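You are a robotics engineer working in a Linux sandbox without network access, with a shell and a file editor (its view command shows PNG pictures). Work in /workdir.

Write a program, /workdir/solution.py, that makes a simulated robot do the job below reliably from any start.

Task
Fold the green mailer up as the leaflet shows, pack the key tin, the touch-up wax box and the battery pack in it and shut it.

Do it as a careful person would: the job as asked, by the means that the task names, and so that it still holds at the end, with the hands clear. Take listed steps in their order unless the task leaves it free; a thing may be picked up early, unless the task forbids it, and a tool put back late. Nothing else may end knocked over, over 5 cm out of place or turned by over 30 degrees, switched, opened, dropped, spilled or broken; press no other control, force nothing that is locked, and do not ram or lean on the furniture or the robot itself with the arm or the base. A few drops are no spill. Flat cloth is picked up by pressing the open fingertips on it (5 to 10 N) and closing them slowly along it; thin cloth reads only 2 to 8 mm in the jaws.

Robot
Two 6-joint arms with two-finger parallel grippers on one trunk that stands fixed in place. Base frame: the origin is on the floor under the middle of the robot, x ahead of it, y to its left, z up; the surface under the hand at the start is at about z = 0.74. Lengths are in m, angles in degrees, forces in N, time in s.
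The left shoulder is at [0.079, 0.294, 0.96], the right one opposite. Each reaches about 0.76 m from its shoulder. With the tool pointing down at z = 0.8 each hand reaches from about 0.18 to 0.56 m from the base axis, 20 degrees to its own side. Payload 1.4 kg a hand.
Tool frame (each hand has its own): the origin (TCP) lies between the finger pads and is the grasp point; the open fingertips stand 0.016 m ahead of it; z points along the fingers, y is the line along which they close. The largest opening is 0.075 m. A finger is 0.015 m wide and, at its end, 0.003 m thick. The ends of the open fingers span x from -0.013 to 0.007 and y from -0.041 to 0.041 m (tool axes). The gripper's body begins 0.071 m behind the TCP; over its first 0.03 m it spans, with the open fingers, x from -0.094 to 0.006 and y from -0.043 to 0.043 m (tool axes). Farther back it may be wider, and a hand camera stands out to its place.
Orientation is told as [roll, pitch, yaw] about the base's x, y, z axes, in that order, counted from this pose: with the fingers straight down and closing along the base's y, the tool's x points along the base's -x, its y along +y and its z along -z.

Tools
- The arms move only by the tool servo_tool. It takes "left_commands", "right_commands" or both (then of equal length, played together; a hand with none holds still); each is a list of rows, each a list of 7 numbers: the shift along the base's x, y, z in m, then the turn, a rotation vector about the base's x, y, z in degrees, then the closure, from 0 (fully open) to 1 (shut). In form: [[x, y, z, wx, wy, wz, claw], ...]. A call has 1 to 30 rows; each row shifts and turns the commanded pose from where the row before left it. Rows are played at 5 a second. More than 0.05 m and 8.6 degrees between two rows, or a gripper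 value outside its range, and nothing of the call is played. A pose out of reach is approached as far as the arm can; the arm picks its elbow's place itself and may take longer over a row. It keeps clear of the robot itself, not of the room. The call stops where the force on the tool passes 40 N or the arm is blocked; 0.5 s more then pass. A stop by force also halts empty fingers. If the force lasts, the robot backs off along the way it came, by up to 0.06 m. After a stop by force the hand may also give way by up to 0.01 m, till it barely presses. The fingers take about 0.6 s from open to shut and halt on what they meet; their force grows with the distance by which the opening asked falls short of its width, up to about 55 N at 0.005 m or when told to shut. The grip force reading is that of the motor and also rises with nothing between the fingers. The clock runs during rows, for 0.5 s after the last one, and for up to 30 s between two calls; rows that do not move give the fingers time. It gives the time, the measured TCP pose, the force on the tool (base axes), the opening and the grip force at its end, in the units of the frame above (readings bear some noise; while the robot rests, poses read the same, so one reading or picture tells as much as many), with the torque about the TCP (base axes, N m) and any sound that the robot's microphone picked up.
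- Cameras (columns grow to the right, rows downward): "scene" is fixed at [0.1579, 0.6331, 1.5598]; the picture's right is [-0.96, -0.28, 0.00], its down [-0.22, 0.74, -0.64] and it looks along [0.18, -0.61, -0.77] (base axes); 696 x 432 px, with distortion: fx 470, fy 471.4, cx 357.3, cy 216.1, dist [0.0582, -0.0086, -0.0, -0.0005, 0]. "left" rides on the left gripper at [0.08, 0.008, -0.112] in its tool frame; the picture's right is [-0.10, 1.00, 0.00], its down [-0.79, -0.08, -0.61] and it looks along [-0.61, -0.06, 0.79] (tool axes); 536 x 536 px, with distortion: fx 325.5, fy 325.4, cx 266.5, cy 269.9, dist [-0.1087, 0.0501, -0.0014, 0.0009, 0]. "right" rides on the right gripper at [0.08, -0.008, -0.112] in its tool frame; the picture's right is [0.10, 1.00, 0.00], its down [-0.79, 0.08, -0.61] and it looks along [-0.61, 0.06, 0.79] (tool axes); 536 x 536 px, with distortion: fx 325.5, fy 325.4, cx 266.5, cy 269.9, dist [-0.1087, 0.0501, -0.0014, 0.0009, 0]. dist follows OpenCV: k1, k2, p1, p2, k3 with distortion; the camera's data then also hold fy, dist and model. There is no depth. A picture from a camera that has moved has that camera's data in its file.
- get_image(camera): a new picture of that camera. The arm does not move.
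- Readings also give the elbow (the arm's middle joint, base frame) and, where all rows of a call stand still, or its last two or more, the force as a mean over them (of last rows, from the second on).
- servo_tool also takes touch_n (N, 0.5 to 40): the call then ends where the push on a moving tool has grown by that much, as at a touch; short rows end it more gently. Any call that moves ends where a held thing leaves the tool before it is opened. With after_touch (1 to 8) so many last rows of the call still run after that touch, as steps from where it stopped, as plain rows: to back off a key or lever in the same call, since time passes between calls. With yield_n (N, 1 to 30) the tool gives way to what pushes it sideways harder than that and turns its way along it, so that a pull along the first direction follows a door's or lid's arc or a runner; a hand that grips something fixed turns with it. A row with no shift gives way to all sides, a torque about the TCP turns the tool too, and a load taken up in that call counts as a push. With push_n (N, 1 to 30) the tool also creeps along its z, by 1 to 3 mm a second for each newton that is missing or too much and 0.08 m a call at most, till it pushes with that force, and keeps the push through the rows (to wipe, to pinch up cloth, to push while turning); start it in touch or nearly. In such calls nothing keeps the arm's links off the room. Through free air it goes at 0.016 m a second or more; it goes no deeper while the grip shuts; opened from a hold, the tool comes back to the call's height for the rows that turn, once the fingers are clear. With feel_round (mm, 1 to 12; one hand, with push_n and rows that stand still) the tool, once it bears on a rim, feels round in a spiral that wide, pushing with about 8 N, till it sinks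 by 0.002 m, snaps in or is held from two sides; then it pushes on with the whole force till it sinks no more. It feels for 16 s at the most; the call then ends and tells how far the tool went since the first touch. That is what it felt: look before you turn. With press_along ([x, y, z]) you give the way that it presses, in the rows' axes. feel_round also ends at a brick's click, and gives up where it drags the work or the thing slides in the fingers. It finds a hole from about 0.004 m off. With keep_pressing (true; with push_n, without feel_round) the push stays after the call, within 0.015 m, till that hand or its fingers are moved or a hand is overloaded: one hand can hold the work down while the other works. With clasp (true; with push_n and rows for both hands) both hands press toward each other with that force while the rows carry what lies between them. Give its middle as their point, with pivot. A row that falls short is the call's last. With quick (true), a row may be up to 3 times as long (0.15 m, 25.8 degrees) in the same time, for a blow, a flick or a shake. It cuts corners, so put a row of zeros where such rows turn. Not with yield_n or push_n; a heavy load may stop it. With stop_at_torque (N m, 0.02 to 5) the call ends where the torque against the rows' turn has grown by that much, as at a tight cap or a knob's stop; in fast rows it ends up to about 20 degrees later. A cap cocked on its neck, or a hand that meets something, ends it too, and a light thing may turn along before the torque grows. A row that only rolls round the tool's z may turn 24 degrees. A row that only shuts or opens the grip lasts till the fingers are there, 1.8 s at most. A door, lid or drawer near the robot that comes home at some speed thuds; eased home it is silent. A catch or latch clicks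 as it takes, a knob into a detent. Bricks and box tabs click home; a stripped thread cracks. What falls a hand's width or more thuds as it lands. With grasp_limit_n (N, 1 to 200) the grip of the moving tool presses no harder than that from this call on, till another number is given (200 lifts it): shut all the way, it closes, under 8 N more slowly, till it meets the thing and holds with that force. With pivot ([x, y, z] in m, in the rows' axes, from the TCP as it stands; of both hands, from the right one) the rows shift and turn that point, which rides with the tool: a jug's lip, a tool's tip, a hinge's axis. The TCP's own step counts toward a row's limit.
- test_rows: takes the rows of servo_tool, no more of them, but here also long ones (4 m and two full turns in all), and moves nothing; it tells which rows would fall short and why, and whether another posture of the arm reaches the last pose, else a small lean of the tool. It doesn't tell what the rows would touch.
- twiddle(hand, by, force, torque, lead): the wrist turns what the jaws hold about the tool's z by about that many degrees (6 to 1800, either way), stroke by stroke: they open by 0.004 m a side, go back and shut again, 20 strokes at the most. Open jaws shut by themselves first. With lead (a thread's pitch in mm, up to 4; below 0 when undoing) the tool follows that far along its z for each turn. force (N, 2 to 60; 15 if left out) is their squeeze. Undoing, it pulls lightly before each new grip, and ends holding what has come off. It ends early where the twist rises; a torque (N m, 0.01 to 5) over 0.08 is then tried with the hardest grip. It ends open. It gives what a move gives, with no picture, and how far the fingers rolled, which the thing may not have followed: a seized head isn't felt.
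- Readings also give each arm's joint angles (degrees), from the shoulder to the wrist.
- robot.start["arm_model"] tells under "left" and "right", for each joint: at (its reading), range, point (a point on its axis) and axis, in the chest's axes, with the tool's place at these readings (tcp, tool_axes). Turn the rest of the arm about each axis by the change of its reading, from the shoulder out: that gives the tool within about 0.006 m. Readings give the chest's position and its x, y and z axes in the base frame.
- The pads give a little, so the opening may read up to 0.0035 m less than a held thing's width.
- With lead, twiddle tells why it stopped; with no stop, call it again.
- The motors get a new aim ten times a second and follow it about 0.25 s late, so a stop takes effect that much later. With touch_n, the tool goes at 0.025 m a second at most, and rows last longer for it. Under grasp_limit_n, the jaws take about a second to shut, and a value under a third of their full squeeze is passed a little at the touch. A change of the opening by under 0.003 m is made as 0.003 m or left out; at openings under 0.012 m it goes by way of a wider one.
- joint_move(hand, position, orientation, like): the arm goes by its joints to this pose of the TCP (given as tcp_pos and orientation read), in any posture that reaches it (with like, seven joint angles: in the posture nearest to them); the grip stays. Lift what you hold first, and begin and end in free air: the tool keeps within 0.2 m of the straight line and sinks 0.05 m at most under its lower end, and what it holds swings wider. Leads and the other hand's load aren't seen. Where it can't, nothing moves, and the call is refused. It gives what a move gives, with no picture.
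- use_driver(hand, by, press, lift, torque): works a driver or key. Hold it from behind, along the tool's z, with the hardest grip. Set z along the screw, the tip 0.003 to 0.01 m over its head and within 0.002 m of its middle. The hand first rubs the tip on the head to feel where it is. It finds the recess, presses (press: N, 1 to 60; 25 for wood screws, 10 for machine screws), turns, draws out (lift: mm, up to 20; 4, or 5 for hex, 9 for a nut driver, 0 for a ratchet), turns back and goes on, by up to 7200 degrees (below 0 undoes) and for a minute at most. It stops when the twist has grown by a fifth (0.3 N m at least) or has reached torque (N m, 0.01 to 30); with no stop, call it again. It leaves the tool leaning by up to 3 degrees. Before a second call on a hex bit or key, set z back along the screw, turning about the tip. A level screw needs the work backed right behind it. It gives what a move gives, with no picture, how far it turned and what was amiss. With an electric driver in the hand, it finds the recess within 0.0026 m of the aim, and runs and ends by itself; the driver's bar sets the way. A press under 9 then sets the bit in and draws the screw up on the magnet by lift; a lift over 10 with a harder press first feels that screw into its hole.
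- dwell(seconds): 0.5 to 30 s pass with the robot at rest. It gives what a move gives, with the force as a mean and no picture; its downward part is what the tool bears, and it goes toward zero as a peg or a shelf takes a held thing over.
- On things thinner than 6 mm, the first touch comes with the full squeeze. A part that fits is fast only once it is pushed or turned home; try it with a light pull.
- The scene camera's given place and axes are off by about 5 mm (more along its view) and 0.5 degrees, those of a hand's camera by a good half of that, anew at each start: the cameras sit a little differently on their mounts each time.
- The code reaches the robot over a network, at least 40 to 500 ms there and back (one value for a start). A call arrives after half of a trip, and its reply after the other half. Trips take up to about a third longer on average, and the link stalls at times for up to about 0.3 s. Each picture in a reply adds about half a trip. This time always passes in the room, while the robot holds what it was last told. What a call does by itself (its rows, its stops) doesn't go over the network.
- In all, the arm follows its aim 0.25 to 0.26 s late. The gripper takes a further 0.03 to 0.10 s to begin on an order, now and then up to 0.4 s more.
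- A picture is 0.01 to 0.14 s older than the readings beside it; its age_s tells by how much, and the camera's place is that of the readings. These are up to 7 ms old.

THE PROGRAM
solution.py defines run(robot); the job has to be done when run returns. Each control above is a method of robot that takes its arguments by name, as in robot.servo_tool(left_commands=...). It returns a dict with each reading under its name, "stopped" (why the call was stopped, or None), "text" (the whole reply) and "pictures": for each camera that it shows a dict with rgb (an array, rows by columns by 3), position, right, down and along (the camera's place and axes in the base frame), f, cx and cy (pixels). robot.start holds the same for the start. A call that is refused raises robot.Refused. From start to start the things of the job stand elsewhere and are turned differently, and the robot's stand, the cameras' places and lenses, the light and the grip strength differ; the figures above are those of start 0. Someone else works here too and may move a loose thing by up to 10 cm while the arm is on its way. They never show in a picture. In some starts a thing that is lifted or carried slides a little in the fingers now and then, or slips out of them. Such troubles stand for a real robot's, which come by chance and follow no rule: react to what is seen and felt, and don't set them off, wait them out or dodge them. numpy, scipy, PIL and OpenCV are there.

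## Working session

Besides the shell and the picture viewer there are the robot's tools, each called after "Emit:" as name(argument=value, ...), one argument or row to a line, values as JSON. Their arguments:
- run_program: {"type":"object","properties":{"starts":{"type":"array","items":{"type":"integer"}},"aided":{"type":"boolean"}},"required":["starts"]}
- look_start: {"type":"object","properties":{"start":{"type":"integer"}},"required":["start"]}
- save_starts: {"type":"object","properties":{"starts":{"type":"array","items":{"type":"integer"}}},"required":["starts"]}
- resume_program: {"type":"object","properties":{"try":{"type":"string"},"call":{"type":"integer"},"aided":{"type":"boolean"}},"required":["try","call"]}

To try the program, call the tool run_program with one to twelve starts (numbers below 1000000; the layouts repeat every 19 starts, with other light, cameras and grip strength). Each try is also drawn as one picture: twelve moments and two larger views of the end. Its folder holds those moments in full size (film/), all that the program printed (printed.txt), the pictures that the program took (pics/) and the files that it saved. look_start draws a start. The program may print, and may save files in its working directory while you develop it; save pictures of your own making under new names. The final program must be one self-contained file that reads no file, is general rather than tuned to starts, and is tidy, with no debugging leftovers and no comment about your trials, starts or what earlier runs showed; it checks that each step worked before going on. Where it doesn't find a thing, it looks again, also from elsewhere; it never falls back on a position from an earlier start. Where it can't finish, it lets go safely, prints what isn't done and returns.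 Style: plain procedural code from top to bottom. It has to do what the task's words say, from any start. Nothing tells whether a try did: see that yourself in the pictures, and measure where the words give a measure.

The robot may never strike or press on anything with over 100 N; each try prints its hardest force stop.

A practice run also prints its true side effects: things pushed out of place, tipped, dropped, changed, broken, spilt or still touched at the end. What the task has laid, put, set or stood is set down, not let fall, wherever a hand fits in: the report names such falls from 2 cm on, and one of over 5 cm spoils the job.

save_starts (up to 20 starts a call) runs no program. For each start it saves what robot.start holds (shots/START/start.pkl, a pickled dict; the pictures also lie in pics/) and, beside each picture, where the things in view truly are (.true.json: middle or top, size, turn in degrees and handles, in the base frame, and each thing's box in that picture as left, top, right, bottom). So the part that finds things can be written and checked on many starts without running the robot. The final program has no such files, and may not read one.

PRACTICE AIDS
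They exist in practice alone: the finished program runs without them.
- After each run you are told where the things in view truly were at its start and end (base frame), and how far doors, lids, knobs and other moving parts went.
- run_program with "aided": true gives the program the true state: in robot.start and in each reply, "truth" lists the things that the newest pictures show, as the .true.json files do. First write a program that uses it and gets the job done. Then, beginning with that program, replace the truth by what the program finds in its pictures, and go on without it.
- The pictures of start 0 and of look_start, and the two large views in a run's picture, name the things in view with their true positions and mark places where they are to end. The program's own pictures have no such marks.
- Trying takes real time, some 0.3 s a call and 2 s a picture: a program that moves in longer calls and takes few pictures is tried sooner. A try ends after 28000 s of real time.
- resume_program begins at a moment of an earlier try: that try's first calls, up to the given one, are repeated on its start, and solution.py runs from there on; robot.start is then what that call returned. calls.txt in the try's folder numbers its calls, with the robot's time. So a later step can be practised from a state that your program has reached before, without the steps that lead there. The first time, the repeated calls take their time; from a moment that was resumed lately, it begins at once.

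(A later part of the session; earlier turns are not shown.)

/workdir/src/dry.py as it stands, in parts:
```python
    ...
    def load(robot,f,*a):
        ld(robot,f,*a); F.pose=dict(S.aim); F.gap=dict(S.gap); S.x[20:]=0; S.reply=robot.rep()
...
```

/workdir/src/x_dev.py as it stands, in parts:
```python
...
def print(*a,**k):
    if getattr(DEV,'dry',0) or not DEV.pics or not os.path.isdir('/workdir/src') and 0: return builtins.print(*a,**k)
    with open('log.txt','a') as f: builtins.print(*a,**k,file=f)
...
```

```bash
cd /workdir/src; cat x_dev.py; cat ../dev/l2.sh; cat ../dev/rp.py | head -60; ls /workdir/runs | tail -14
```

```text
# ---------------------------------------------------------------- development only
import pickle, os
np.set_printoptions(precision=2,suppress=True,linewidth=190)
TN={'front wall':'front','back wall':'back','lid':'lid','tuck flap':'flap'}
for a in HANDS:
    for k,v in {'front ear':'front ear','back ear':'back ear','outer wall':'outer','wall top':'top','inner wall':'inner','lid wing':'wing'}.items(): TN[a+' '+k]=a+' '+v
def short(n): return n if ' ' not in n else n[0].upper()+''.join(w[0] for w in n.split()[1:]) if 'ear' in n else n[0].upper()+n.split()[1][:3]
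def overlay(shot,scale=1):
    im=(255*(np.clip(shot.rgb,0,255)/255)**.75*(.6+.4*shot.clear[...,None])).astype(np.uint8)
    im=cv2.resize(im,None,fx=scale,fy=scale)
    px,ac,pan,J=visible_edges(shot,S.x,np.ones(len(NAMES),bool))
    if len(px):
        ok=edge_profile(shot,px,ac,1)[0].max(1)>.45
        for p,o in zip(px,ok): cv2.circle(im,tuple(np.rint((p+.5)*scale-.5).astype(int)),1,(255,255,0) if o else (255,0,0),-1)
    return im if shot.name=='scene' else im[::-1,::-1][int(100*scale):]
def save(n): pickle.dump({k:v for k,v in S.__dict__.items() if k not in('robot','views')},open(n+'.pkl','wb'))
def load(robot,f):
    S.__dict__.update(pickle.load(open('/workdir/runs/'+f+'.pkl','rb'))); S.robot=robot; S.reply=robot.start
    for h in HANDS:
        if not getattr(DEV,'dry',0) and np.linalg.norm(read_pose(S.reply,h)[0]-S.aim[h][0])>6: S.aim[h]=read_pose(S.reply,h)
    if len(S.x)==61: S.x=np.insert(S.x,3,0); S.cov=np.insert(np.insert(S.cov,3,0,0),3,0,1)
    S.clicks=0; S.__dict__.setdefault('carried',None)
    if 'gap' not in S.__dict__: S.gap={h:75*(1-S.grip[h]) for h in HANDS}
DEV=SimpleNamespace(log=[],n=0,truth={},quiet=False,pics=True,cheat=False,last={})
_make,_track,_play=make_shot,track,play
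def make_shot(reply,name):
    DEV.truth={t['name']:t for t in reply.get('truth',[])}; DEV.reply=reply
    shot=_make(reply,name); shot.truth=DEV.truth; return shot
def track(shots,enough):
    unsure=[n for n in NAMES[1:] if S.cov[ANGLE[n],ANGLE[n]]>15**2]
    x0=S.x.copy(); c0=S.cov.copy(); h=shots[0].name
    tip=lambda: tip_place(h) if h in HANDS else S.x[:3].copy()
    a=tip(); q=_track(shots,enough); DEV.n+=1; truth={}
    for shot in shots: truth.update(shot.truth)
    T={TN[n[13:]]:t['now'] for n,t in truth.items() if n[13:] in TN and 'now' in t}; m=truth.get('green mailer')
    txt=' '.join(f"{short(n)}={angle(n):.0f}"+(f"/{T[n]:.0f}" if n in T and abs(T[n]-angle(n))>1.5 else '') for n in NAMES[1:] if n in T and (abs(T[n]-x0[ANGLE[n]])>3.5 or abs(angle(n)-x0[ANGLE[n]])>3.5 or n in(unsure or{})) or n not in T and n in (unsure or {}))
    if not DEV.quiet: print(f" #{DEV.n} {''.join(s.name[0] for s in shots)} t{S.reply['time']:.0f} {S.found.sum():.0f}/{S.shown.sum():.0f}{'' if q else ' FAIL'} d{np.round(tip()-a).astype(int)} box{np.round(S.x[:3]).astype(int)}"+(f" T[{m['centre'][0]*1000:.0f} {m['centre'][1]*1000:.0f} {m['yaw']+90:.0f}]"+(f" tilt{m['tilt']}" if m['tilt'] else '') if m else ''),txt)
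    if DEV.cheat:
        for n,v in T.items(): expect(n,v,1.5)
    if DEV.pics:
        cv2.imwrite(f'o{DEV.n:03d}.jpg',np.hstack([cv2.resize(im,(im.shape[1]*432//im.shape[0],432)) for im in map(overlay,shots)])[...,::-1])
        pickle.dump((x0,c0,dict(S.seen_at),{k:v for k,v in S.reply.items() if k!='pictures'},[(s.name,s.lens,s.q,s.gap) for s in shots],unsure,truth),open(f'o{DEV.n:03d}.pkl','wb'))
    return q
def play(paths,**o):
    ok=_play(paths,**o); r=S.reply
    if ok and DEV.pics: DEV.log.append((dict(S.aim),{k:v for k,v in r.items() if k not in('pictures','truth','text')})); pickle.dump(DEV.log,open('log.pkl','wb'))
    extra={k:v for k,v in r.items() if k not in S.robot.start and k not in('truth',) and 'allow a turn' not in k and 'mean force' not in k and 'so far' not in k and 'stopped in' not in k}
    if not ok or extra: print(' !!',r['time'],str(r['stopped'])[:70],str(extra)[:160])
    return ok
def say(h,tip=TIP,tag=''):
    p,R=S.aim[h]; q=arm_angles(h,p,R)[0]; p,R=arm_pose(h,q+joint_error(h,q)); o,A=mailer_frame()
    print(f"  {tag} {h[0]} t{S.reply['time']:.0f} aim{np.round(A.T@(p+R@tip-o),1)} at{np.round(tip_place(h,tip),1)} F{np.round(A.T@S.reply[h+'_contact_force'],0)} gap{S.reply[h+'_finger_gap']*1000:.1f}")
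def peek(*cams,tag=''):
    T={}
    for c in cams: T.update({t['name']:t for t in S.robot.get_image(camera=c).get('truth',[])})
    m=T.get('green mailer',{})
    if DEV.cheat and tag=='set':
        for n,t in T.items():
            if n[13:] in TN and 'now' in t: expect(TN[n[13:]],t['now'],1.5)
    now={short(TN[n[13:]]):t['now'] for n,t in sorted(T.items()) if n[13:] in TN and 'now' in t}
    if m: now.update(x=m['centre'][0]*1000,y=m['centre'][1]*1000,yaw=m['yaw']+90,tilt=m['tilt'])
    new={k:v for k,v in now.items() if abs(v-DEV.last.get(k,0))>1.5}; DEV.last.update(new)
    print('  TRUE',tag,' '.join(f"{k}={v:.0f}" for k,v in new.items()))
_save=save
def save(n): _save(n); print('SAVED',n,S.calls)
class Counted:
    def __init__(s,r): s.r=r; s.start=r.start; s.Refused=r.Refused
    def __getattr__(s,k):
        def f(**a): S.calls+=1; return getattr(s.r,k)(**a)
        return f
_begin,_load=begin,load
def begin(robot): _begin(robot); S.robot=Counted(robot); S.calls=0
def load(robot,f,calls=None):
    _load(robot,f); S.robot=Counted(robot)
    if calls: S.calls=calls

import builtins
def print(*a,**k):
    if getattr(DEV,'dry',0) or not DEV.pics or not os.path.isdir('/workdir/src') and 0: return builtins.print(*a,**k)
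    with open('log.txt','a') as f: builtins.print(*a,**k,file=f)
def stage(aim):
    print('== DONE',aim,'t',S.reply['time'],'call',S.calls); _save('c%d'%S.calls) if DEV.pics else 0
def note(thing,fits):
    t=DEV.truth.get(thing.name); p=max(fits,key=lambda f:f[1])
    if p[1]>.45 and p[3] is thing: print('   ',thing.name[:3],np.round(p[0]).astype(int),' '.join(f'{f[1]:.2f}' for f in fits),*([np.round([t['centre'][0]*1000,t['centre'][1]*1000,t['yaw']]).astype(int)] if t else []))
#!/bin/bash
/workdir/dev/lg.sh "$@" | sed -E 's/ [LR](top|inn)=[0-9]+\/(7[5-9]|[89][0-9]|10[0-9])//g'
"""replay helpers"""
import sys; sys.path.insert(0,'/workdir/src')
from geo import *
import pickle,glob
def restore(run,k):
    run=sorted(glob.glob(f"/workdir/runs/{run}*"))[0]
    x0,c0,seen,reply,sh,unsure,truth=pickle.load(open(f'{run}/o{k:03d}.pkl','rb'))
    if len(x0)==61: x0=np.insert(x0,3,0); c0=np.insert(np.insert(c0,3,0,0),3,0,1)
    S.reply=reply; shots=[]
    for name,lens,q,gap in sh:
        S.x,S.cov,S.seen_at=x0.copy(),c0.copy(),dict(seen)
        s=g['_make']({'pictures':{name:lens}},name); s.q,s.gap=q,gap; S.x,S.cov,S.seen_at=x0.copy(),c0.copy(),dict(seen); s.clear=clear_view(s); shots.append(s)
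    T={TN[n[13:]]:t['now'] for n,t in truth.items() if n[13:] in TN and 'now' in t}; m=truth.get('green mailer')
    return shots,unsure,T,(np.array([m['centre'][0]*1000,m['centre'][1]*1000,m['yaw']+90]) if m else None)
def report(tag,q,T,m,lim=3.5):
    print(tag,f'q{q:.2f} {S.found.sum():.0f}/{S.shown.sum():.0f}',np.round(S.x[:3]-m).astype(int) if m is not None else '',' '.join(f'{short(n)}={angle(n):.0f}/{v:.0f}' for n,v in T.items() if abs(angle(n)-v)>lim))
def show(shots,f='/workdir/v/a.png',scale=1.5):
    ims=[overlay(s,scale) for s in shots]; H=max(i.shape[0] for i in ims)
    cv2.imwrite(f,np.hstack([np.pad(i,((0,H-i.shape[0]),(0,0),(0,0))) for i in ims])[...,::-1])
066_start16
067_start16
068_start115
068_start116
068_start118
068_start120
068_start121
068_start122
068_start124
068_start125
068_start126
068_start129
068_start131
068_start132
```

```bash
cd /workdir/runs; cat ../dev/lg.sh; for s in 120 125 126 129; do echo "=== $s"; ../dev/l2.sh 068_start$s "DONE folding the flap" 40 200; done
```

```text
#!/bin/bash
# lg.sh RUN_START from-pattern lines
f=/workdir/runs/$1/log.txt
sed -n "/$2/,\$p" $f | head -${3:-40} | sed 's/\.0*\([] ]\)/\1/g; s/\([0-9]\)\.[0-9]\([] ]\)/\1\2/g; s/  */ /g; s/\[ /[/g; s/ gap0.0//; s/hand out of reach, approached as far as the arm can/OOR/' | cut -c1-${4:-170}
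=== 120
== DONE folding the flap t 619 call 405
== DONE squaring the box up t 619 call 405
 #60 r t625 81/102 d[-1 2 1] box[380 14 0] T[364 13 -1] Lfe=84/90
 r t628 aim[61 -68 118] at[62 -69 118] F[2 -1 1] gap2.3
 TRUE flap=56 x=368 y=15 yaw=-2
 #61 l t632 78/93 d[-14 -5 -2] box[386 21 -2] T[368 15 -2] Rfe=84/90
 l t637 aim[69 58 119] at[61 61 116] F[-5 1 -2] gap33.8
 TRUE Lwin=141 x=371
 l t640 aim[60 61 108] at[56 62 108] F[-4 3 2] gap4.8
 TRUE Lwin=172 x=367
 #62 r t644 77/111 d[-16 5 2] box[389 10 1] T[371 10 1] Lfe=84/90 Lwin=100/172
 r t650 aim[70 -58 120] at[65 -62 119] F[-1 -3 1] gap33.8
 TRUE Rwin=142 x=376 y=10 yaw=3
 r t654 aim[60 -61 108] at[58 -63 108] F[-6 -3 0] gap4.8
 TRUE Rwin=172 x=373 yaw=1
 #63 lrlr t665 571/715 d[-9 -12 0] box[394 21 -1] T[377 19 -1] Lfe=84/90 Lwin=103 Rfe=83/90 Rwin=99
== DONE folding the wings t 664 call 435
 #64 l t671 29/46 d[0 0 0] box[394 21 -1] T[377 19 -1] Lfe=84/90
 l t678 aim[-59 42 43] at[-56 44 44] F[4 0 2] gap2.5
 #65 lr t682 291/351 d[-3 -3 0] box[382 11 1] T[365 9 0] Lfe=84/90 Rfe=84/90
== DONE squaring the box up t 681 call 444
 #66 l t690 105/126 d[-1 -1 -3] box[382 11 1] T[365 9 0] Rfe=84/90 Rbe=85/90
 l t694 aim[47 -16 160 ] at[46 -16 162] F[6 -2 0] gap74.5
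 TRUE Lwin=103 lid=6 Rwin=100 flap=57 x=365
 l t695 aim[37 -12 152 ] at[38 -14 157 ] F[8 -2 1] gap74.5
 TRUE back=91 lid=11 flap=68
 l t696 aim[32 -7 143] at[30 -11 151] F[9 -2 1] gap70.8
 TRUE lid=15 flap=82
 l t698 aim[30 -1 135] at[24 -8 144] F[5 -4 2] gap62.1
 TRUE flap=99
 l t699 aim[30 3 127] at[24 -4 139] F[5 -3 4] gap53.1
 TRUE flap=115 yaw=-1
 l t702 aim[28 6 122] at[19 -6 141] F[-3 -3 12] gap48.8
 TRUE x=359
 l t703 aim[9 4 119] at[3 -7 132] F[2 -1 9] gap49.0
 TRUE lid=26
 l t705 aim[-6 2 111] at[-7 -7 122 ] F[0 0 9] gap49.0
 TRUE lid=36
 #67 r t705 135/194 d[6 -3 0] box[379 13 -1] T[359 9 -1] lid=37 flap=117/115
 l t710 aim[-31 3 75] at[-25 -4 81] F[0 -1 5] gap48.1
=== 125
== DONE folding the flap t 609 call 412
== DONE squaring the box up t 609 call 412
 #66 r t615 84/107 d[0 1 0] box[382 10 0] T[376 13 0] Lfe=85/90
 r t618 aim[61 -68 118] at[60 -68 116] F[1 -2 1] gap2.2
 TRUE flap=58 x=378 y=14
 #67 l t622 77/108 d[-8 -3 1] box[385 14 -2] T[379 14 -2] Rfe=84/90
 l t628 aim[69 58 120 ] at[63 57 116] F[-7 1 -0] gap33.7
 TRUE Linn=97 Lwin=153 Rwin=-0 x=381 yaw=-3
 l t631 aim[60 61 108] at[57 58 108] F[-5 2 2] gap5.6
 TRUE Lwin=172
 #68 r t634 82/114 d[-19 2 0] box[391 6 2] T[384 10 2] Lfe=84/90 Lwin=100/172
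 r t640 aim[69 -58 120] at[62 -58 114] F[-7 -2 1] gap33.3
 TRUE Rwin=148 x=389 y=10 yaw=3
 r t643 aim[59 -61 108] at[58 -59 106] F[1 -3 2] gap5.6
 TRUE Rwin=172 x=386
 #69 lrlr t654 531/719 d[-8 -12 1] box[395 16 0] T[390 18 0] Lfe=85/90 Lwin=102 Rfe=83/90 Rwin=98
== DONE folding the wings t 653 call 442
 #70 l t659 52/68 d[2 2 -1] box[395 16 0] T[390 18 0] Lfe=85/90
 l t666 aim[-59 42 43] at[-55 39 44] F[2 1 1] gap2.6
 #71 lr t670 278/343 d[-7 0 1] box[384 7 0] T[378 8 -1] Lfe=84/90 Rfe=83/90
== DONE squaring the box up t 670 call 451
 #72 l t675 100/128 d[2 -1 -1] box[383 7 0] T[378 8 -1] Rfe=83/90 Rbe=84/90
 l t678 aim[46 -16 160 ] at[45 -21 163] F[9 -1 0] gap74.7
 TRUE Lwin=103 lid=6 Rwin=99 flap=62 x=378 y=8 yaw=-1
 l t680 aim[37 -12 151] at[36 -19 157] F[4 -2 0] gap74.7
 TRUE lid=11 flap=71
 l t681 aim[31 -7 142] at[29 -16 150] F[1 -2 2] gap71.0
 TRUE lid=15 flap=86 y=11
 l t683 aim[29 -1 135] at[24 -13 145] F[-4 -2 3] gap62.5
 TRUE lid=17 flap=100 y=15
 l t684 aim[29 3 126] at[22 -8 138] F[-6 -1 4] gap55.1
 TRUE flap=115 y=18
 l t685 aim[28 6 122 ] at[19 -8 139] F[2 -3 10] gap50.7
 TRUE x=380
 l t686 aim[8 4 119] at[5 -8 130] F[4 -2 5] gap50.7
 TRUE lid=29
 l t688 aim[-7 2 111] at[-5 -9 120] F[3 -3 4] gap50.3
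 TRUE lid=39
 #73 r t688 114/174 d[1 -14 0] box[387 19 -2] T[380 19 -2] lid=41 flap=117/115 Rfe=83/90
 l t693 aim[-32 3 74] at[-26 -11 87] F[-1 -2 4] gap49.6
=== 126
== DONE folding the flap t 643 call 452
== DONE squaring the box up t 643 call 452
 #67 r t649 74/110 d[-1 1 0] box[390 9 -2] T[403 8 -2] Rfe=84/90
 r t652 aim[60 -68 118] at[58 -69 118] F[3 -1 0] gap2.3
 TRUE flap=57 x=405 y=9 yaw=-3
 #68 l t655 70/78 d[-9 -5 -1] box[393 16 -3] T[405 10 -4] Rfe=84/90
 l t661 aim[68 57 119] at[62 61 116 ] F[2 2 1] gap33.1
 TRUE Linn=92 Lwin=151 x=407
 l t664 aim[59 61 108] at[56 62 108] F[-3 1 0] gap5.1
 TRUE Lwin=172
 #69 r t668 81/117 d[-18 6 1] box[399 4 0] T[410 5 0] Lwin=100/172
 r t674 aim[69 -58 120] at[60 -61 118] F[-6 -3 0] gap33.5
 TRUE Rwin=141 x=414 y=5 yaw=1
 r t678 aim[59 -61 108] at[56 -63 109] F[1 -3 2] gap4.7
 TRUE Rwin=172 x=412 y=7
 #70 lrlr t693 706/914 d[-9 -14 0] box[401 15 -3] T[413 14 -3] Lfe=84/90 Lwin=102 Rfe=83/90 Rwin=99
== DONE folding the wings t 693 call 482
 #71 l t700 38/51 d[1 0 0] box[401 15 -3] T[413 14 -3] Lfe=84/90
 l t706 aim[-59 42 43] at[-56 42 44 ] F[6 -2 0] gap2.7
 #72 lr t710 284/345 d[-8 -1 0] box[385 8 0] T[396 6 0] Lfe=84/90 Rfe=83/90
== DONE squaring the box up t 710 call 491
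 #73 l t715 100/120 d[1 0 -2] box[384 9 0] T[396 6 0] Rfe=83/90 Rbe=85/90
 l t718 aim[44 -16 159] at[43 -17 162] F[7 -1 1] gap74.9
 TRUE back=91 Lwin=103 lid=8 Rwin=100 flap=60 x=396
 l t720 aim[35 -12 151] at[33 -15 155] F[5 -2 2] gap74.9
 TRUE lid=12 flap=72
 l t721 aim[30 -6 142] at[27 -11 149] F[-5 -1 2] gap71.0
 TRUE lid=15 flap=88
 l t722 aim[28 -1 135 ] at[23 -7 143] F[-2 -1 3] gap62.4
 TRUE flap=105
 l t723 aim[28 4 126] at[20 -4 139] F[-1 -3 5] gap54.2
 TRUE flap=115 x=394 y=9 yaw=-1
 l t725 aim[27 6 121] at[13 -6 139] F[-7 1 11] gap49.9
 TRUE lid=17 x=391
 l t727 aim[7 4 119] at[-1 -6 131] F[2 -1 9] gap49.9
 TRUE lid=28
 l t728 aim[-8 2 110] at[-12 -7 119] F[0 1 8] gap50.3
 TRUE lid=39
 #74 r t728 134/191 d[8 -4 0] box[380 11 -2] T[391 8 -2] lid=39 flap=117/115
 l t733 aim[-32 3 74] at[-25 -4 81] F[1 -2 3] gap49.5
=== 129
== DONE folding the flap t 634 call 387
== DONE squaring the box up t 634 call 387
 #62 r t641 92/106 d[-1 2 1] box[384 12 -1] T[380 10 -2] Rfe=84/90
 r t645 aim[61 -68 118] at[60 -67 118] F[-3 -1 3] gap2.2
 TRUE flap=57 x=384 y=12 yaw=-3
 #63 l t648 77/83 d[-11 -5 0] box[388 18 -3] T[384 12 -4] Rfe=84/90
 l t655 aim[68 58 120 ] at[63 62 117] F[3 3 -1] gap33.3
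 TRUE Linn=98 Lwin=146 x=387 y=10
 l t658 aim[60 61 108] at[56 62 108] F[-7 1 2] gap4.8
 TRUE Lwin=172 x=384
 #64 r t662 78/114 d[-18 4 1] box[394 9 1] T[389 6 0] Lwin=100/172
 r t669 aim[69 -58 120] at[63 -59 119] F[-8 -2 0] gap33.6
 TRUE Rwin=149 x=394 y=6 yaw=2
 r t677 aim[59 -61 108] at[58 -60 108] F[-3 -1 2] gap6.7
 TRUE Rwin=172 x=391
 #65 lrlr t689 526/769 d[-5 -8 0] box[397 15 0] T[394 13 -1] Lfe=84/90 Lwin=103 Rfe=84/90 Rwin=101
== DONE folding the wings t 688 call 417
 #66 l t699 43/55 d[0 1 -1] box[397 15 0] T[394 13 -1] Lfe=84/90
 l t706 aim[-59 42 43] at[-55 42 45 ] F[4 -0 1] gap2.5
 #67 lr t710 265/329 d[-8 -3 1] box[385 10 0] T[382 7 -1] Lfe=84/90 Rfe=84/90
== DONE squaring the box up t 710 call 426
 #68 l t720 98/128 d[0 -2 -1] box[385 10 0] T[382 7 -1] Rfe=84/90
 l t724 aim[47 -16 160] at[46 -17 162] F[5 -2 3] gap74.8
 TRUE Lwin=103 lid=7 Rwin=102 x=382 yaw=-1
 l t726 aim[37 -12 152 ] at[36 -14 156] F[7 -3 2] gap74.8
 TRUE lid=12 flap=69
 l t728 aim[32 -7 143 ] at[30 -12 151 ] F[3 -2 3] gap70.8
 TRUE lid=16 flap=83 y=8
 l t729 aim[30 -1 135] at[24 -6 144] F[6 -2 3] gap62.2
 TRUE flap=101
 l t731 aim[30 3 127 ] at[22 -3 138] F[4 -3 4] gap55.2
 TRUE flap=115 y=10
 l t734 aim[28 6 122] at[16 -4 138] F[-1 -2 12] gap50.7
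 TRUE x=377 y=8
 l t736 aim[9 4 119] at[1 -4 130] F[2 1 9] gap51.0
 TRUE lid=28
 l t738 aim[-7 2 111] at[-10 -5 119] F[-1 2 12] gap50.7
 TRUE lid=38
 #69 r t738 114/165 d[6 -3 0] box[382 12 -1] T[377 8 -2] lid=40 flap=117
 l t743 aim[-31 3 75] at[-23 -1 77] F[-0 -0 6] gap49.8
```

```bash
cd /workdir/runs; for s in 120 125 126 129; do echo "=== $s"; ../dev/l2.sh 068_start$s "DONE folding the flap" 80 200 | tail -n +39; done
```

```text
=== 120
 #67 r t705 135/194 d[6 -3 0] box[379 13 -1] T[359 9 -1] lid=37 flap=117/115
 l t710 aim[-31 3 75] at[-25 -4 81] F[0 -1 5] gap48.1
 TRUE lid=68 flap=112 x=362 y=14
 l t711 aim[-36 3 72] at[-27 -3 79] F[-3 2 2] gap58.2
 TRUE flap=103
 #68 lrlr t716 496/729 d[-5 -20 -1] box[377 31 -4] T[361 29 -4] lid=37 flap=68 Lfe=85/90 Rfe=83/90
 #69 l t726 12/115 FAIL d[0 0 0] box[377 31 -4] T[376 3 -5] lid=37/56 Lfe=85/90
squaring the box up: the mailer is not where it was
 #70 lr t732 263/352 d[-29 24 0] box[398 2 -6] T[381 0 -7] Lfe=84/90
 #71 l t740 32/108 FAIL d[0 0 0] box[398 2 -6] T[376 -45 2] lid=37/43 Rfe=84/90
squaring the box up: the mailer is not where it was
 #72 lr t746 248/379 d[19 55 -1] box[395 -46 2] T[379 -48 1] Rfe=84/90
 !! 749 None {'left OOR': 'row 7 (row 7: the arm would meet the other arm; short by 0.014 m and 5 degrees)'}
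 !! 750 None {'left OOR': 'row 1 (row 1: the arm would meet the other arm; short by 0.017 m and 6 degrees)'}
squaring the box up: a hand was stopped on its way
 #73 lr t755 344/478 d[-14 6 -1] box[404 -53 0] T[388 -56 -1] Rfe=85/90
tucking the flap in: squaring the box up
 #74 lrlr t760 590/858 d[-2 0 -3] box[404 -54 -1] T[388 -56 -1] lid=38/36 flap=68 Lfe=84/90 Rfe=84/90
 #75 l t770 13/118 FAIL d[0 0 0] box[404 -54 -1] T[400 -72 -3] lid=38/51 flap=68/73 Lfe=84/90
squaring the box up: the mailer is not where it was
 #76 lr t776 290/381 d[-26 13 0] box[420 -70 -4] T[405 -73 -5]
 #77 l t785 46/122 d[21 23 1] box[409 -86 6] T[394 -126 6] lid=37/42 Rfe=84/90
 l t792 aim[-59 42 43] at[-58 39 42 ] F[4 -2 -2]
 #78 lr t797 55/358 FAIL d[0 0 0] box[378 8 0] T[417 -158 7]
 #79 slr t806 163/213 d[1 0 0] box[430 -157 8] T[417 -158 7] Rfe=85/90
 #80 lrlr t811 367/590 d[-5 -2 -3] box[435 -154 8] T[417 -158 7] Lfe=82/90 Rfe=85/90
 !! 816 None {'left OOR': 'row 6 (row 6: the arm would meet the other arm; short by 0.003 m and 1 degrees)'}
 !! 817 None {'left OOR': 'row 1 (row 1: the arm would meet the other arm; short by 0.027 m and 8 degrees)'}
squaring the box up: a hand was stopped on its way
 #81 lr t821 182/247 d[-1 1 0] box[435 -156 7] T[417 -158 7] flap=71/68 Rfe=85/90
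tucking the flap in: squaring the box up
 #82 lrlr t826 393/592 d[1 -1 -3] box[433 -156 7] T[417 -158 7] lid=37 flap=70/68 Rfe=86/90
 !! 836 None {'left OOR': 'row 7 (row 7: the arm would meet the other arm; short by 0.023 m and 7 degrees)'}
 !! 837 None {'left OOR': 'row 1 (row 1: the arm would meet the other arm; short by 0.027 m and 7 degrees)'}
squaring the box up: a hand was stopped on its way
 #83 lr t842 204/258 d[0 1 0] box[433 -158 7] T[417 -158 7] Rfe=86/90
 !! 844 None {'left OOR': 'row 6 (row 6: the arm would meet the other arm; short by 0.025 m and 7 degrees)'}
 !! 845 None {'left OOR': 'row 1 (row 1: the arm would meet the other arm; short by 0.026 m and 8 degrees)'}
squaring the box up: a hand was stopped on its way
 #84 lr t850 214/252 d[1 0 0] box[432 -158 7] T[417 -158 7] Rfe=86/90
 !! 853 None {'left OOR': 'row 6 (row 6: the arm would meet the other arm; short by 0.027 m and 8 degrees)'}
 !! 854 None {'left OOR': 'row 1 (row 1: the arm would meet the other arm; short by 0.025 m and 8 degrees)'}
=== 125
 #73 r t688 114/174 d[1 -14 0] box[387 19 -2] T[380 19 -2] lid=41 flap=117/115 Rfe=83/90
 l t693 aim[-32 3 74] at[-26 -11 87] F[-1 -2 4] gap49.6
 TRUE lid=64 x=382 y=28 yaw=-3
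 l t694 aim[-37 2 72 ] at[-29 -10 85] F[0 -1 5] gap58.8
 TRUE flap=104 y=30
 #74 lrlr t699 447/602 d[-8 -40 0] box[385 51 -9] T[382 52 -9] lid=36/34 flap=67 Lfe=84/90 Rfe=83/90
 #75 l t710 27/105 FAIL d[0 0 0] box[385 51 -9] T[377 4 -1] Lfe=84/90
squaring the box up: the mailer is not where it was
 #76 lr t716 278/342 d[17 56 0] box[383 1 -1] T[379 2 -2] Lfe=84/90 Rfe=83/90
== DONE squaring the box up t 715 call 489
 #77 l t722 59/94 d[2 -1 -1] box[382 1 -1] T[379 2 -2] Rfe=83/90
 l t726 aim[-8 -2 136] at[-7 -6 135] F[6 -1 0] gap75.1
 TRUE lid=39 flap=68 x=379 y=2
 l t727 aim[-7 -0 132] at[-8 -4 133 ] F[5 -0 0] gap72.2
 TRUE lid=40
 l t728 aim[-4 0 128] at[-9 -3 130] F[4 -0 -0] gap66.2
 TRUE lid=43 flap=72
 l t729 aim[-2 1 125 ] at[-7 -1 126 ] F[5 -1 0] gap61.4
 TRUE lid=47 flap=78 x=384
 l t730 aim[1 2 121 ] at[-3 -1 122] F[6 -1 -0] gap55.1
 TRUE lid=51 flap=82 x=392
 l t732 aim[4 3 118] at[-3 -0 120] F[2 -0 1] gap49.6
 TRUE lid=53 flap=85 x=394
 l t733 aim[4 3 118] at[-3 -0 120] F[2 -1 1] gap49.6
 TRUE 
 l t734 aim[-7 2 111] at[-10 -1 112] F[1 0 1] gap49.6
 TRUE lid=59 flap=81
 #78 r t734 120/162 d[-11 -5 0] box[397 3 -3] T[394 2 -3] lid=59 flap=83/81 Lfe=84/90
tucking the flap in: the flap is not bent far enough
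 #79 lrlr t744 591/809 d[-3 -1 1] box[400 1 -3] T[395 3 -4] lid=36/34 flap=68 Lfe=84/90 Rfe=83/90
 #80 l t755 22/115 FAIL d[0 0 0] box[400 1 -3] T[388 -45 4] Lfe=84/90
squaring the box up: the mailer is not where it was
 #81 lr t761 219/299 d[23 51 -2] box[396 -48 4] T[390 -46 4] Lfe=83/90 Rfe=83/90
 !! 764 None {'left OOR': 'row 7 (row 7: the arm would meet the other arm; short by 0.018 m and 6 degrees)'}
 !! 765 None {'left OOR': 'row 1 (row 1: the arm would meet the other arm; short by 0.02 m and 7 degrees)'}
squaring the box up: a hand was stopped on its way
 #82 lr t770 308/365 d[-8 13 0] box[404 -61 4] T[399 -60 3] Lfe=85/90 Rfe=85/90
 #83 l t774 21/114 FAIL d[0 0 0] box[404 -61 4] T[418 -90 3] lid=35/55 Lfe=85/90 Lbe=85/90
squaring the box up: the mailer is not where it was
 #84 lr t780 299/352 d[-25 30 -1] box[427 -93 2] T[423 -92 2] Lfe=85/90 Rfe=86/90
tucking the flap in: squaring the box up
 #85 lrlr t784 605/826 d[1 0 -3] box[428 -94 2] T[423 -92 2] lid=35 flap=68 Lfe=85/90 Rfe=85/90
=== 126
 #74 r t728 134/191 d[8 -4 0] box[380 11 -2] T[391 8 -2] lid=39 flap=117/115
 l t733 aim[-32 3 74] at[-25 -4 81] F[1 -2 3] gap49.5
 TRUE lid=70 flap=113 x=395 y=13
 l t734 aim[-37 2 71] at[-27 -3 78] F[-3 1 6] gap58.9
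 TRUE flap=103 x=397
 #75 lrlr t740 489/693 d[-11 -29 -1] box[384 35 -6] T[397 34 -6] lid=38 flap=68 Lfe=86/90 Rfe=83/90
 #76 l t750 11/114 FAIL d[0 0 0] box[384 35 -6] T[415 9 -8] lid=38/56 Lfe=86/90
squaring the box up: the mailer is not where it was
 #77 lr t756 270/336 d[-34 17 1] box[406 10 -10] T[420 8 -10] Lfe=85/90 Rfe=84/90 Rbe=84/90
 #78 l t760 15/101 FAIL d[0 0 0] box[406 10 -10] T[434 -14 -12] lid=38/52 flap=68/73 Lfe=85/90
squaring the box up: the mailer is not where it was
 #79 lr t766 251/308 d[-31 13 1] box[424 -13 -13] T[438 -16 -14] Lfe=85/90 Rfe=85/90 Rbe=84/90
 #80 l t774 30/101 d[4 0 -4] box[423 -7 -8] T[433 -63 -6] Rfe=85/90
 l t780 aim[-58 42 43] at[-58 38 42] F[4 -3 -3]
 #81 lr t784 69/352 FAIL d[0 0 0] box[378 8 0] T[448 -88 -8] Rfe=85/90 Rbe=84/90
 #82 slr t794 190/240 d[5 1 0] box[436 -86 -8] T[448 -88 -8] Rfe=84/90
 #83 lrlr t799 560/801 d[1 0 0] box[437 -85 -8] T[448 -88 -8] Lfe=85/90
tucking the flap in: squaring the box up
 #84 lrlr t805 562/793 d[1 1 -1] box[436 -85 -7] T[448 -88 -8] lid=37 flap=68 Lfe=85/90
 #85 l t816 13/110 FAIL d[0 0 0] box[436 -85 -7] T[462 -109 -9] lid=37/52 flap=68/74 Lfe=85/90
squaring the box up: the mailer is not where it was
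 #86 lr t822 255/332 d[-31 16 1] box[455 -110 -11] T[468 -113 -11] Lfe=85/90
 #87 l t832 31/84 d[7 -6 -6] box[452 -97 -5] T[460 -161 -3] lid=38/43 Rfe=85/90
 l t840 aim[-58 42 43] at[-58 37 43 ] F[3 -4 -2]
 #88 lr t845 44/345 FAIL d[0 0 0] box[378 8 0] T[474 -178 -5]
 #89 slr t854 157/187 d[3 2 0] box[461 -175 -5] T[474 -178 -5] Rfe=85/90
 #90 lrlr t860 516/712 d[-2 -1 -1] box[464 -174 -4] T[474 -178 -5] Lfe=83/90 Rfe=84/90
 !! 865 None {'left OOR': 'row 7 (row 7: the arm would meet the other arm; short by 0.004 m and 1 degrees)'}
 !! 866 None {'left OOR': 'row 1 (row 1: the arm would meet the other arm; short by 0.022 m and 8 degrees)'}
squaring the box up: a hand was stopped on its way
 #91 lr t871 238/302 d[-3 -1 0] box[465 -174 -5] T[475 -178 -5] Rfe=84/90
tucking the flap in: squaring the box up
 #92 lrlr t875 566/720 d[0 2 0] box[466 -176 -5] T[475 -178 -5] lid=38 flap=69 Lfe=82/90 Rfe=84/90 Rout=86/90
 !! 881 None {'left OOR': 'row 8 (row 8: the arm would meet the other arm; short by 0.022 m and 7 degrees)'}
 !! 882 None {'left OOR': 'row 1 (row 1: the arm would meet the other arm; short by 0.016 m and 6 degrees)'}
squaring the box up: a hand was stopped on its way
 #93 lr t887 223/317 d[-10 -5 1] box[470 -175 -7] T[479 -178 -7] Rfe=84/90
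 !! 891 None {'left OOR': 'row 8 (row 8: the arm would meet the other arm; short by 0.022 m and 8 degrees)'}
 !! 892 None {'left OOR': 'row 1 (row 1: the arm would meet the other arm; short by 0.022 m and 8 degrees)'}
squaring the box up: a hand was stopped on its way
 #94 lr t897 144/341 FAIL d[0 0 0] box[470 -175 -7] T[482 -179 -9] Rfe=84/90 Rout=85/90
 #95 slr t907 174/225 d[0 1 0] box[471 -175 -8] T[482 -179 -9] Rfe=86/90 Rout=87/90
=== 129
 #69 r t738 114/165 d[6 -3 0] box[382 12 -1] T[377 8 -2] lid=40 flap=117
 l t743 aim[-31 3 75] at[-23 -1 77] F[-0 -0 6] gap49.8
 TRUE lid=72 flap=112 x=383 y=13
 l t745 aim[-36 3 72] at[-24 -0 75] F[-3 0 4] gap58.8
 TRUE flap=102
 #70 lrlr t752 561/916 d[-9 -11 1] box[388 20 -2] T[386 19 -3] lid=59/63 flap=108/104 Lfe=84/90 Rfe=83/90 Rbe=85/90
 #71 l t763 68/108 d[0 0 -1] box[388 20 -2] T[386 19 -3] lid=59/63 flap=108/104 Lfe=84/90
 !! 767 stopped in row 5 (left hand): the force on the tool passed its limit a {}
squaring the box up: a hand was stopped on its way
 #72 lr t772 220/367 d[-5 -2 0] box[391 21 -3] T[389 19 -4] lid=59/92 Lfe=84/90 Rfe=84/90 Rbe=85/90
 #73 l t777 59/107 d[1 1 -1] box[391 20 -3] T[389 19 -4] lid=59/92 flap=108/88 Lfe=84/90
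 !! 781 stopped in row 5 (left hand): the force on the tool passed its limit a {}
squaring the box up: a hand was stopped on its way
 #74 lr t786 225/367 d[-9 -2 1] box[397 19 -4] T[394 18 -5] lid=59/92 Lfe=84/90 Rfe=84/90 Rbe=85/90
 #75 l t792 56/107 d[2 1 -1] box[395 19 -4] T[394 18 -5] lid=59/92 flap=108/88 Lfe=84/90
 !! 795 stopped in row 5 (left hand): the force on the tool passed its limit a {}
squaring the box up: a hand was stopped on its way
 #76 lr t800 219/346 d[-9 -3 1] box[401 19 -6] T[399 17 -6] lid=60/92 Rfe=85/90 Rbe=85/90
tucking the flap in: squaring the box up
 #77 lrlr t806 510/745 d[0 -2 -1] box[400 20 -5] T[399 17 -6] lid=84/92 flap=89 Lfe=85/90 Rfe=83/90 Rbe=84/90
== DONE tucking the flap in t 806 call 487
 #78 l t820 78/93 d[-2 1 0] box[400 20 -5] T[399 17 -6] lid=85/92 Rfe=83/90
 l t825 aim[-55 17 46] at[-50 13 59] F[-3 3 27]
 TRUE lid=92 flap=88 x=399 y=17 yaw=-6
 #79 lrlr t832 468/657 d[-2 -1 0] box[403 20 -5] T[399 17 -6] lid=85/92 Lfe=84/90 Rfe=82/90 Rbe=84/90
 #80 l t844 77/89 d[0 2 -2] box[403 20 -5] T[399 17 -6] lid=85/92 Rfe=82/90
 l t850 aim[-55 17 47] at[-50 13 59 ] F[-5 3 26]
 TRUE 
 #81 lrlr t856 486/707 d[0 0 1] box[404 20 -5] T[399 17 -6] lid=83/92 Lfe=83/90 Rfe=82/90 Rbe=84/90
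 #82 l t868 84/99 d[0 2 -1] box[404 20 -5] T[399 17 -6] lid=82/92 Rfe=82/90
 l t874 aim[-55 17 46] at[-51 14 58] F[-6 4 26]
 TRUE 
 #83 lrlr t880 458/645 d[1 0 1] box[404 20 -5] T[399 17 -6] lid=86/92 Lfe=83/90 Rfe=82/90 Rbe=84/90
Not done: pressing the lid shut, and what comes after it.
```

```bash
cd /workdir/runs; for s in 115 122 131; do echo "=== $s"; ../dev/l2.sh 068_start$s "DONE folding the wings" 60 200 | tail -n +19; done; ls 068_start120 | head -40 | tr '\n' ' '; ls 068_start120/pics | tail -3; grep -n "" 068_start120/calls.txt | sed -n '440,466p' | cut -c1-150
```

```text
=== 115
 l t915 aim[8 4 119] at[-4 -9 137] F[0 0 10] gap49.0
 TRUE lid=23
 l t917 aim[-8 2 111] at[-17 -10 126] F[-1 3 14] gap49.3
 TRUE lid=34
 #77 r t917 132/191 d[20 -11 0] box[374 19 -3] T[382 14 -4] lid=34 flap=117/115
 l t923 aim[-32 3 75] at[-27 -5 83] F[1 -1 4] gap48.2
 TRUE lid=70 flap=109 x=390 y=25
 l t924 aim[-37 2 72] at[-27 -4 82 ] F[-5 1 6] gap58.4
 TRUE flap=103
 #78 lrlr t932 674/861 d[-5 -11 0] box[378 29 -4] T[391 25 -5] lid=68 flap=109/103 Lfe=84/90 Rfe=83/90
== DONE tucking the flap in t 931 call 538
 #79 l t942 77/94 d[0 0 -1] box[378 29 -4] T[391 25 -5] flap=110/103 Rfe=83/90
 l t949 aim[-54 18 47] at[-48 14 56] F[-6 4 32]
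 TRUE lid=92 flap=88 y=27
 #80 lrlr t956 465/646 d[1 -3 1] box[378 32 -4] T[389 27 -5] lid=85/92 Lfe=84/90 Rfe=83/90
 #81 l t968 81/97 d[1 1 -1] box[378 32 -4] T[389 27 -5] lid=85/92
 l t974 aim[-54 18 49 ] at[-46 13 58] F[-5 5 26]
 TRUE 
 #82 lrlr t981 479/632 d[1 0 2] box[379 32 -4] T[389 27 -5] lid=98/92 Lfe=84/90 Rfe=83/90
== DONE pressing the lid shut t 981 call 564
The mailer is folded, packed and shut.
=== 122
 l t885 aim[9 4 120 ] at[3 -4 131 ] F[2 -0 8] gap50.2
 TRUE lid=28
 l t887 aim[-6 2 112 ] at[-7 -5 120] F[0 -0 9] gap50.2
 TRUE lid=37
 #74 r t887 136/183 d[4 -5 0] box[384 15 -1] T[396 13 -1] lid=39 flap=116
 l t894 aim[-31 3 75] at[-26 -6 85] F[4 -3 -0] gap49.6
 TRUE lid=69 flap=104 x=404 y=16 yaw=-2
 l t895 aim[-36 2 72] at[-27 -5 83 ] F[-2 -0 3] gap58.8
 TRUE 
 #75 lrlr t902 487/672 d[-7 -1 -1] box[389 16 -2] T[404 16 -2] lid=67 flap=109/104 Rfe=84/90
== DONE tucking the flap in t 901 call 548
 #76 l t916 69/91 d[0 0 -1] box[389 16 -2] T[404 16 -2] flap=109/104
 l t924 aim[-54 19 46] at[-48 10 59] F[-5 4 26]
 TRUE lid=92 flap=88 x=400 y=18
 #77 lrlr t931 482/675 d[0 -3 1] box[389 18 -2] T[400 18 -2] lid=85/92 Lfe=84/90 Rfe=83/90
 #78 l t944 82/92 d[2 1 -1] box[389 18 -2] T[400 18 -2] lid=85/92
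 l t949 aim[-54 19 47] at[-49 12 58] F[-4 3 27]
 TRUE 
 #79 lrlr t956 479/657 d[0 0 1] box[389 18 -2] T[401 18 -2] lid=85/92 Lfe=84/90 Rfe=83/90
 #80 l t968 78/91 d[2 1 -1] box[389 18 -2] T[401 18 -2] lid=85/92
 l t973 aim[-54 19 48 ] at[-47 12 59] F[-4 5 27]
 TRUE 
 #81 lrlr t980 481/671 d[1 0 1] box[389 18 -2] T[401 18 -2] lid=85/92 Lfe=84/90 Rfe=82/90
Not done: pressing the lid shut, and what comes after it.
=== 131
 l t866 aim[8 4 119] at[1 -7 131] F[1 -2 9] gap48.5
 TRUE lid=28
 l t868 aim[-7 2 111] at[-10 -8 121] F[1 0 10] gap48.4
 TRUE lid=38
 #72 r t868 124/194 d[9 -7 0] box[378 13 -3] T[384 11 -3] lid=40 flap=116
 l t874 aim[-31 3 75] at[-24 -3 80] F[1 -1 4] gap47.8
 TRUE lid=71 flap=110 x=390 y=19
 l t875 aim[-36 2 72] at[-26 -1 77] F[-2 1 3] gap58.6
 TRUE flap=103
 #73 lrlr t882 512/723 d[-6 -9 1] box[383 22 -4] T[391 21 -4] lid=71 flap=106/103 Rfe=84/90
== DONE tucking the flap in t 882 call 546
 #74 l t896 78/93 d[0 -1 -2] box[383 22 -4] T[391 21 -4]
 l t902 aim[-54 19 48 ] at[-45 15 55] F[-6 5 32]
 TRUE lid=92 flap=88 y=22
 #75 lrlr t910 486/765 d[-1 -1 0] box[385 24 -4] T[390 22 -4] lid=82/92 Lfe=84/90 Rfe=82/90
 #76 l t923 81/99 d[1 0 -1] box[385 24 -4] T[390 22 -4] lid=82/92 Lfe=84/90
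 l t928 aim[-54 18 47] at[-53 12 59] F[-4 3 27]
 TRUE 
 #77 lrlr t935 449/671 d[0 0 1] box[385 23 -4] T[390 22 -4] lid=122/92 Lfe=83/90 Lbe=84/90 Rfe=82/90
== DONE pressing the lid shut t 935 call 573
The mailer is folded, packed and shut.
c119.pkl c137.pkl c146.pkl c170.pkl c194.pkl c241.pkl c265.pkl c296.pkl c33.pkl c336.pkl c355.pkl c374.pkl c386.pkl c405.pkl c435.pkl c444.pkl c52.pkl c71.pkl calls.txt film film.png log.pkl log.txt o001.jpg o001.pkl o002.jpg o002.pkl o003.jpg o003.pkl o004.jpg o004.pkl o005.jpg o005.pkl o006.jpg o006.pkl o007.jpg o007.pkl o008.jpg o008.pkl o009.jpg 611_left.png
612_right.json
612_right.png
440:440 677.5 s servo_tool
441:441 679.5 s servo_tool
442:442 681.8 s servo_tool
443:443 681.9 s get_image
444:444 682.0 s get_image
445:445 684.2 s servo_tool
446:446 690.5 s servo_tool
447:447 690.6 s get_image
448:448 692.8 s servo_tool
449:449 694.2 s servo_tool
450:450 694.2 s get_image
451:451 695.4 s servo_tool
452:452 695.5 s get_image
453:453 696.5 s servo_tool
454:454 696.6 s get_image
455:455 697.6 s servo_tool
456:456 697.7 s get_image
457:457 698.8 s servo_tool
458:458 698.8 s get_image
459:459 700.4 s servo_tool
460:460 701.7 s servo_tool
461:461 701.7 s get_image
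462:462 703.1 s servo_tool
463:463 703.2 s get_image
464:464 704.6 s servo_tool
465:465 704.7 s get_image
466:466 704.8 s get_image
```

```bash
cd /workdir/runs; cat ../dev/ov.py; sed -n '466,478p' 068_start120/calls.txt; ls 068_start120/pics | grep png | awk -F_ '$1>460 && $1<480' | tr '\n' ' '; sed -n '505,522p' 068_start126/calls.txt
```

```text
import sys,cv2,numpy as np,glob
run=sorted(glob.glob(f'/workdir/runs/{sys.argv[1]}*'))[0]; ims=[]
H=int(sys.argv[3]) if len(sys.argv)>3 else 400
for k in sys.argv[2].split(','):
    if k[0]=='p':
        f=sorted(glob.glob(f'{run}/pics/*{int(k[1:]):03d}_*.png'))[0]; im=cv2.imread(f); im=(255*(im/255)**.75).astype(np.uint8)
        if 'scene' not in f: im=im[::-1,::-1][100:].copy()
    elif k[0]=='f': im=cv2.imread(sorted(glob.glob(f'{run}/film/*'))[int(k[1:])])
    else: im=cv2.imread(f'{run}/o{int(k):03d}.jpg')
    im=cv2.resize(im,(int(im.shape[1]*H/im.shape[0]),H),interpolation=cv2.INTER_AREA); cv2.putText(im,k,(4,16),0,.55,(0,255,255),2); ims.append(im)
C=int(sys.argv[4]) if len(sys.argv)>4 else 3
rows=[np.hstack(ims[i:i+C]) for i in range(0,len(ims),C)]; W=max(r.shape[1] for r in rows)
cv2.imwrite('/workdir/v/a.png',np.vstack([np.pad(r,((0,0),(0,W-r.shape[1]),(0,0))) for r in rows]))
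466 704.8 s get_image
467 709.7 s servo_tool
468 709.7 s get_image
469 710.8 s servo_tool
470 710.8 s get_image
471 712.4 s servo_tool
472 714.8 s servo_tool
473 714.9 s get_image
474 715.0 s get_image
475 716.3 s servo_tool
476 716.3 s get_image
477 716.4 s get_image
478 726.3 s servo_tool
461_left.png 464_right.png 467_right.png 471_right.png 475_left.png 476_right.png 478_left.png 479_right.png 505 722.9 s get_image
506 724.6 s servo_tool
507 725.3 s servo_tool
508 725.4 s get_image
509 726.8 s servo_tool
510 726.9 s get_image
511 728.2 s servo_tool
512 728.3 s get_image
513 728.4 s get_image
514 733.1 s servo_tool
515 733.1 s get_image
516 734.1 s servo_tool
517 734.2 s get_image
518 735.8 s servo_tool
519 738.4 s servo_tool
520 738.5 s get_image
521 738.5 s get_image
522 739.9 s servo_tool
```

```bash
cd /workdir/runs; python3 - <<'E'
import json,glob
for run,t0,t1 in (('068_start120',703,713),('068_start126',727,736),('068_start125',687,696),('068_start131',867,877)):
    fs=sorted(glob.glob(run+'/pics/*.json'))
    d=json.load(open(fs[0])); 
    out=[]
    for f in fs:
        d=json.load(open(f))
        t=d.get('time') or d.get('t')
        if t and t0<=t<=t1: out.append((f.split('/')[-1][:-5],t))
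    print(run,out, list(d.keys()) if not out else '')
E
```

```text
068_start120 [] ['position', 'right', 'down', 'along', 'f', 'cx', 'cy', 'fy', 'dist', 'model', 'age_s']
068_start126 [] ['position', 'right', 'down', 'along', 'f', 'cx', 'cy', 'fy', 'dist', 'model', 'age_s']
068_start125 [] ['position', 'right', 'down', 'along', 'f', 'cx', 'cy', 'fy', 'dist', 'model', 'age_s']
068_start131 [] ['position', 'right', 'down', 'along', 'f', 'cx', 'cy', 'fy', 'dist', 'model', 'age_s']
```

```bash
cd /workdir/runs; ls 068_start120/pics | grep png | awk -F_ '$1>425 && $1<490' | tr '\n' ' '; echo; grep get_image 068_start120/calls.txt | awk '$1>430 && $1<480 {printf "%s@%s ",$1,$2}'; echo; grep -c get_image 068_start120/calls.txt; ls 068_start120/pics | grep -c png; tail -2 068_start120/calls.txt
```

```text
427_left.png 428_right.png 430_right.png 433_right.png 435_left.png 438_left.png 444_left.png 445_right.png 447_left.png 448_right.png 450_right.png 453_right.png 455_left.png 458_left.png 461_left.png 464_right.png 467_right.png 471_right.png 475_left.png 476_right.png 478_left.png 479_right.png 481_left.png 487_left.png 488_right.png 
431@663.5 432@663.6 434@664.9 435@665.1 437@671.0 443@681.9 444@682.0 447@690.6 450@694.2 452@695.5 454@696.6 456@697.7 458@698.8 461@701.7 463@703.2 465@704.7 466@704.8 468@709.7 470@710.8 473@714.9 474@715.0 476@716.3 477@716.4 479@726.3 
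223
226
563 863.1 s get_image
564 863.2 s get_image
```

```bash
cd /workdir; cat > dev/pc.py <<'E'
"""pc.py RUN t0 t1 : picture numbers taken between two robot times"""
import sys,glob
run=sorted(glob.glob(f'/workdir/runs/{sys.argv[1]}*'))[0]
pics=sorted((f.split('/')[-1][:-4] for f in glob.glob(run+'/pics/*.png')),key=lambda s:int(s.split('_')[0]))
calls=[l.split() for l in open(run+'/calls.txt') if 'get_image' in l]
print(' '.join(f'{p}@{c[1]}' for p,c in zip(pics[::-1],calls[::-1]) if float(sys.argv[2])<=float(c[1])<=float(sys.argv[3])))
E
python3 dev/pc.py 068_start120 703 716; python3 dev/pc.py 068_start126 727 740; python3 dev/pc.py 068_start125 687 696; python3 dev/pc.py 068_start131 867 877
```

```text
519_right@715.0 518_left@714.9 515_right@710.8 513_right@709.7 511_right@704.8 510_right@704.7 508_right@703.2
570_right@740.0 569_left@739.9 567_right@738.5 566_left@738.5 563_right@734.2 561_right@733.1 559_right@728.4 558_right@728.3
521_right@693.8 519_right@692.7 517_right@688.2 516_right@688.1
588_right@875.4 586_right@874.0 584_right@868.8 583_right@868.5
```

```bash
cd /workdir; python3 dev/ov.py 068_start120 p511,p513,p515 436 3; cp v/a.png v/b1.png; python3 dev/ov.py 068_start131 p584,p586,p588 436 3; python3 -c "
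import cv2,numpy as np
cv2.imwrite('/workdir/v/a.png',np.vstack([cv2.imread('/workdir/v/b1.png'),cv2.imread('/workdir/v/a.png')]))"
```

```text
(no output)
```

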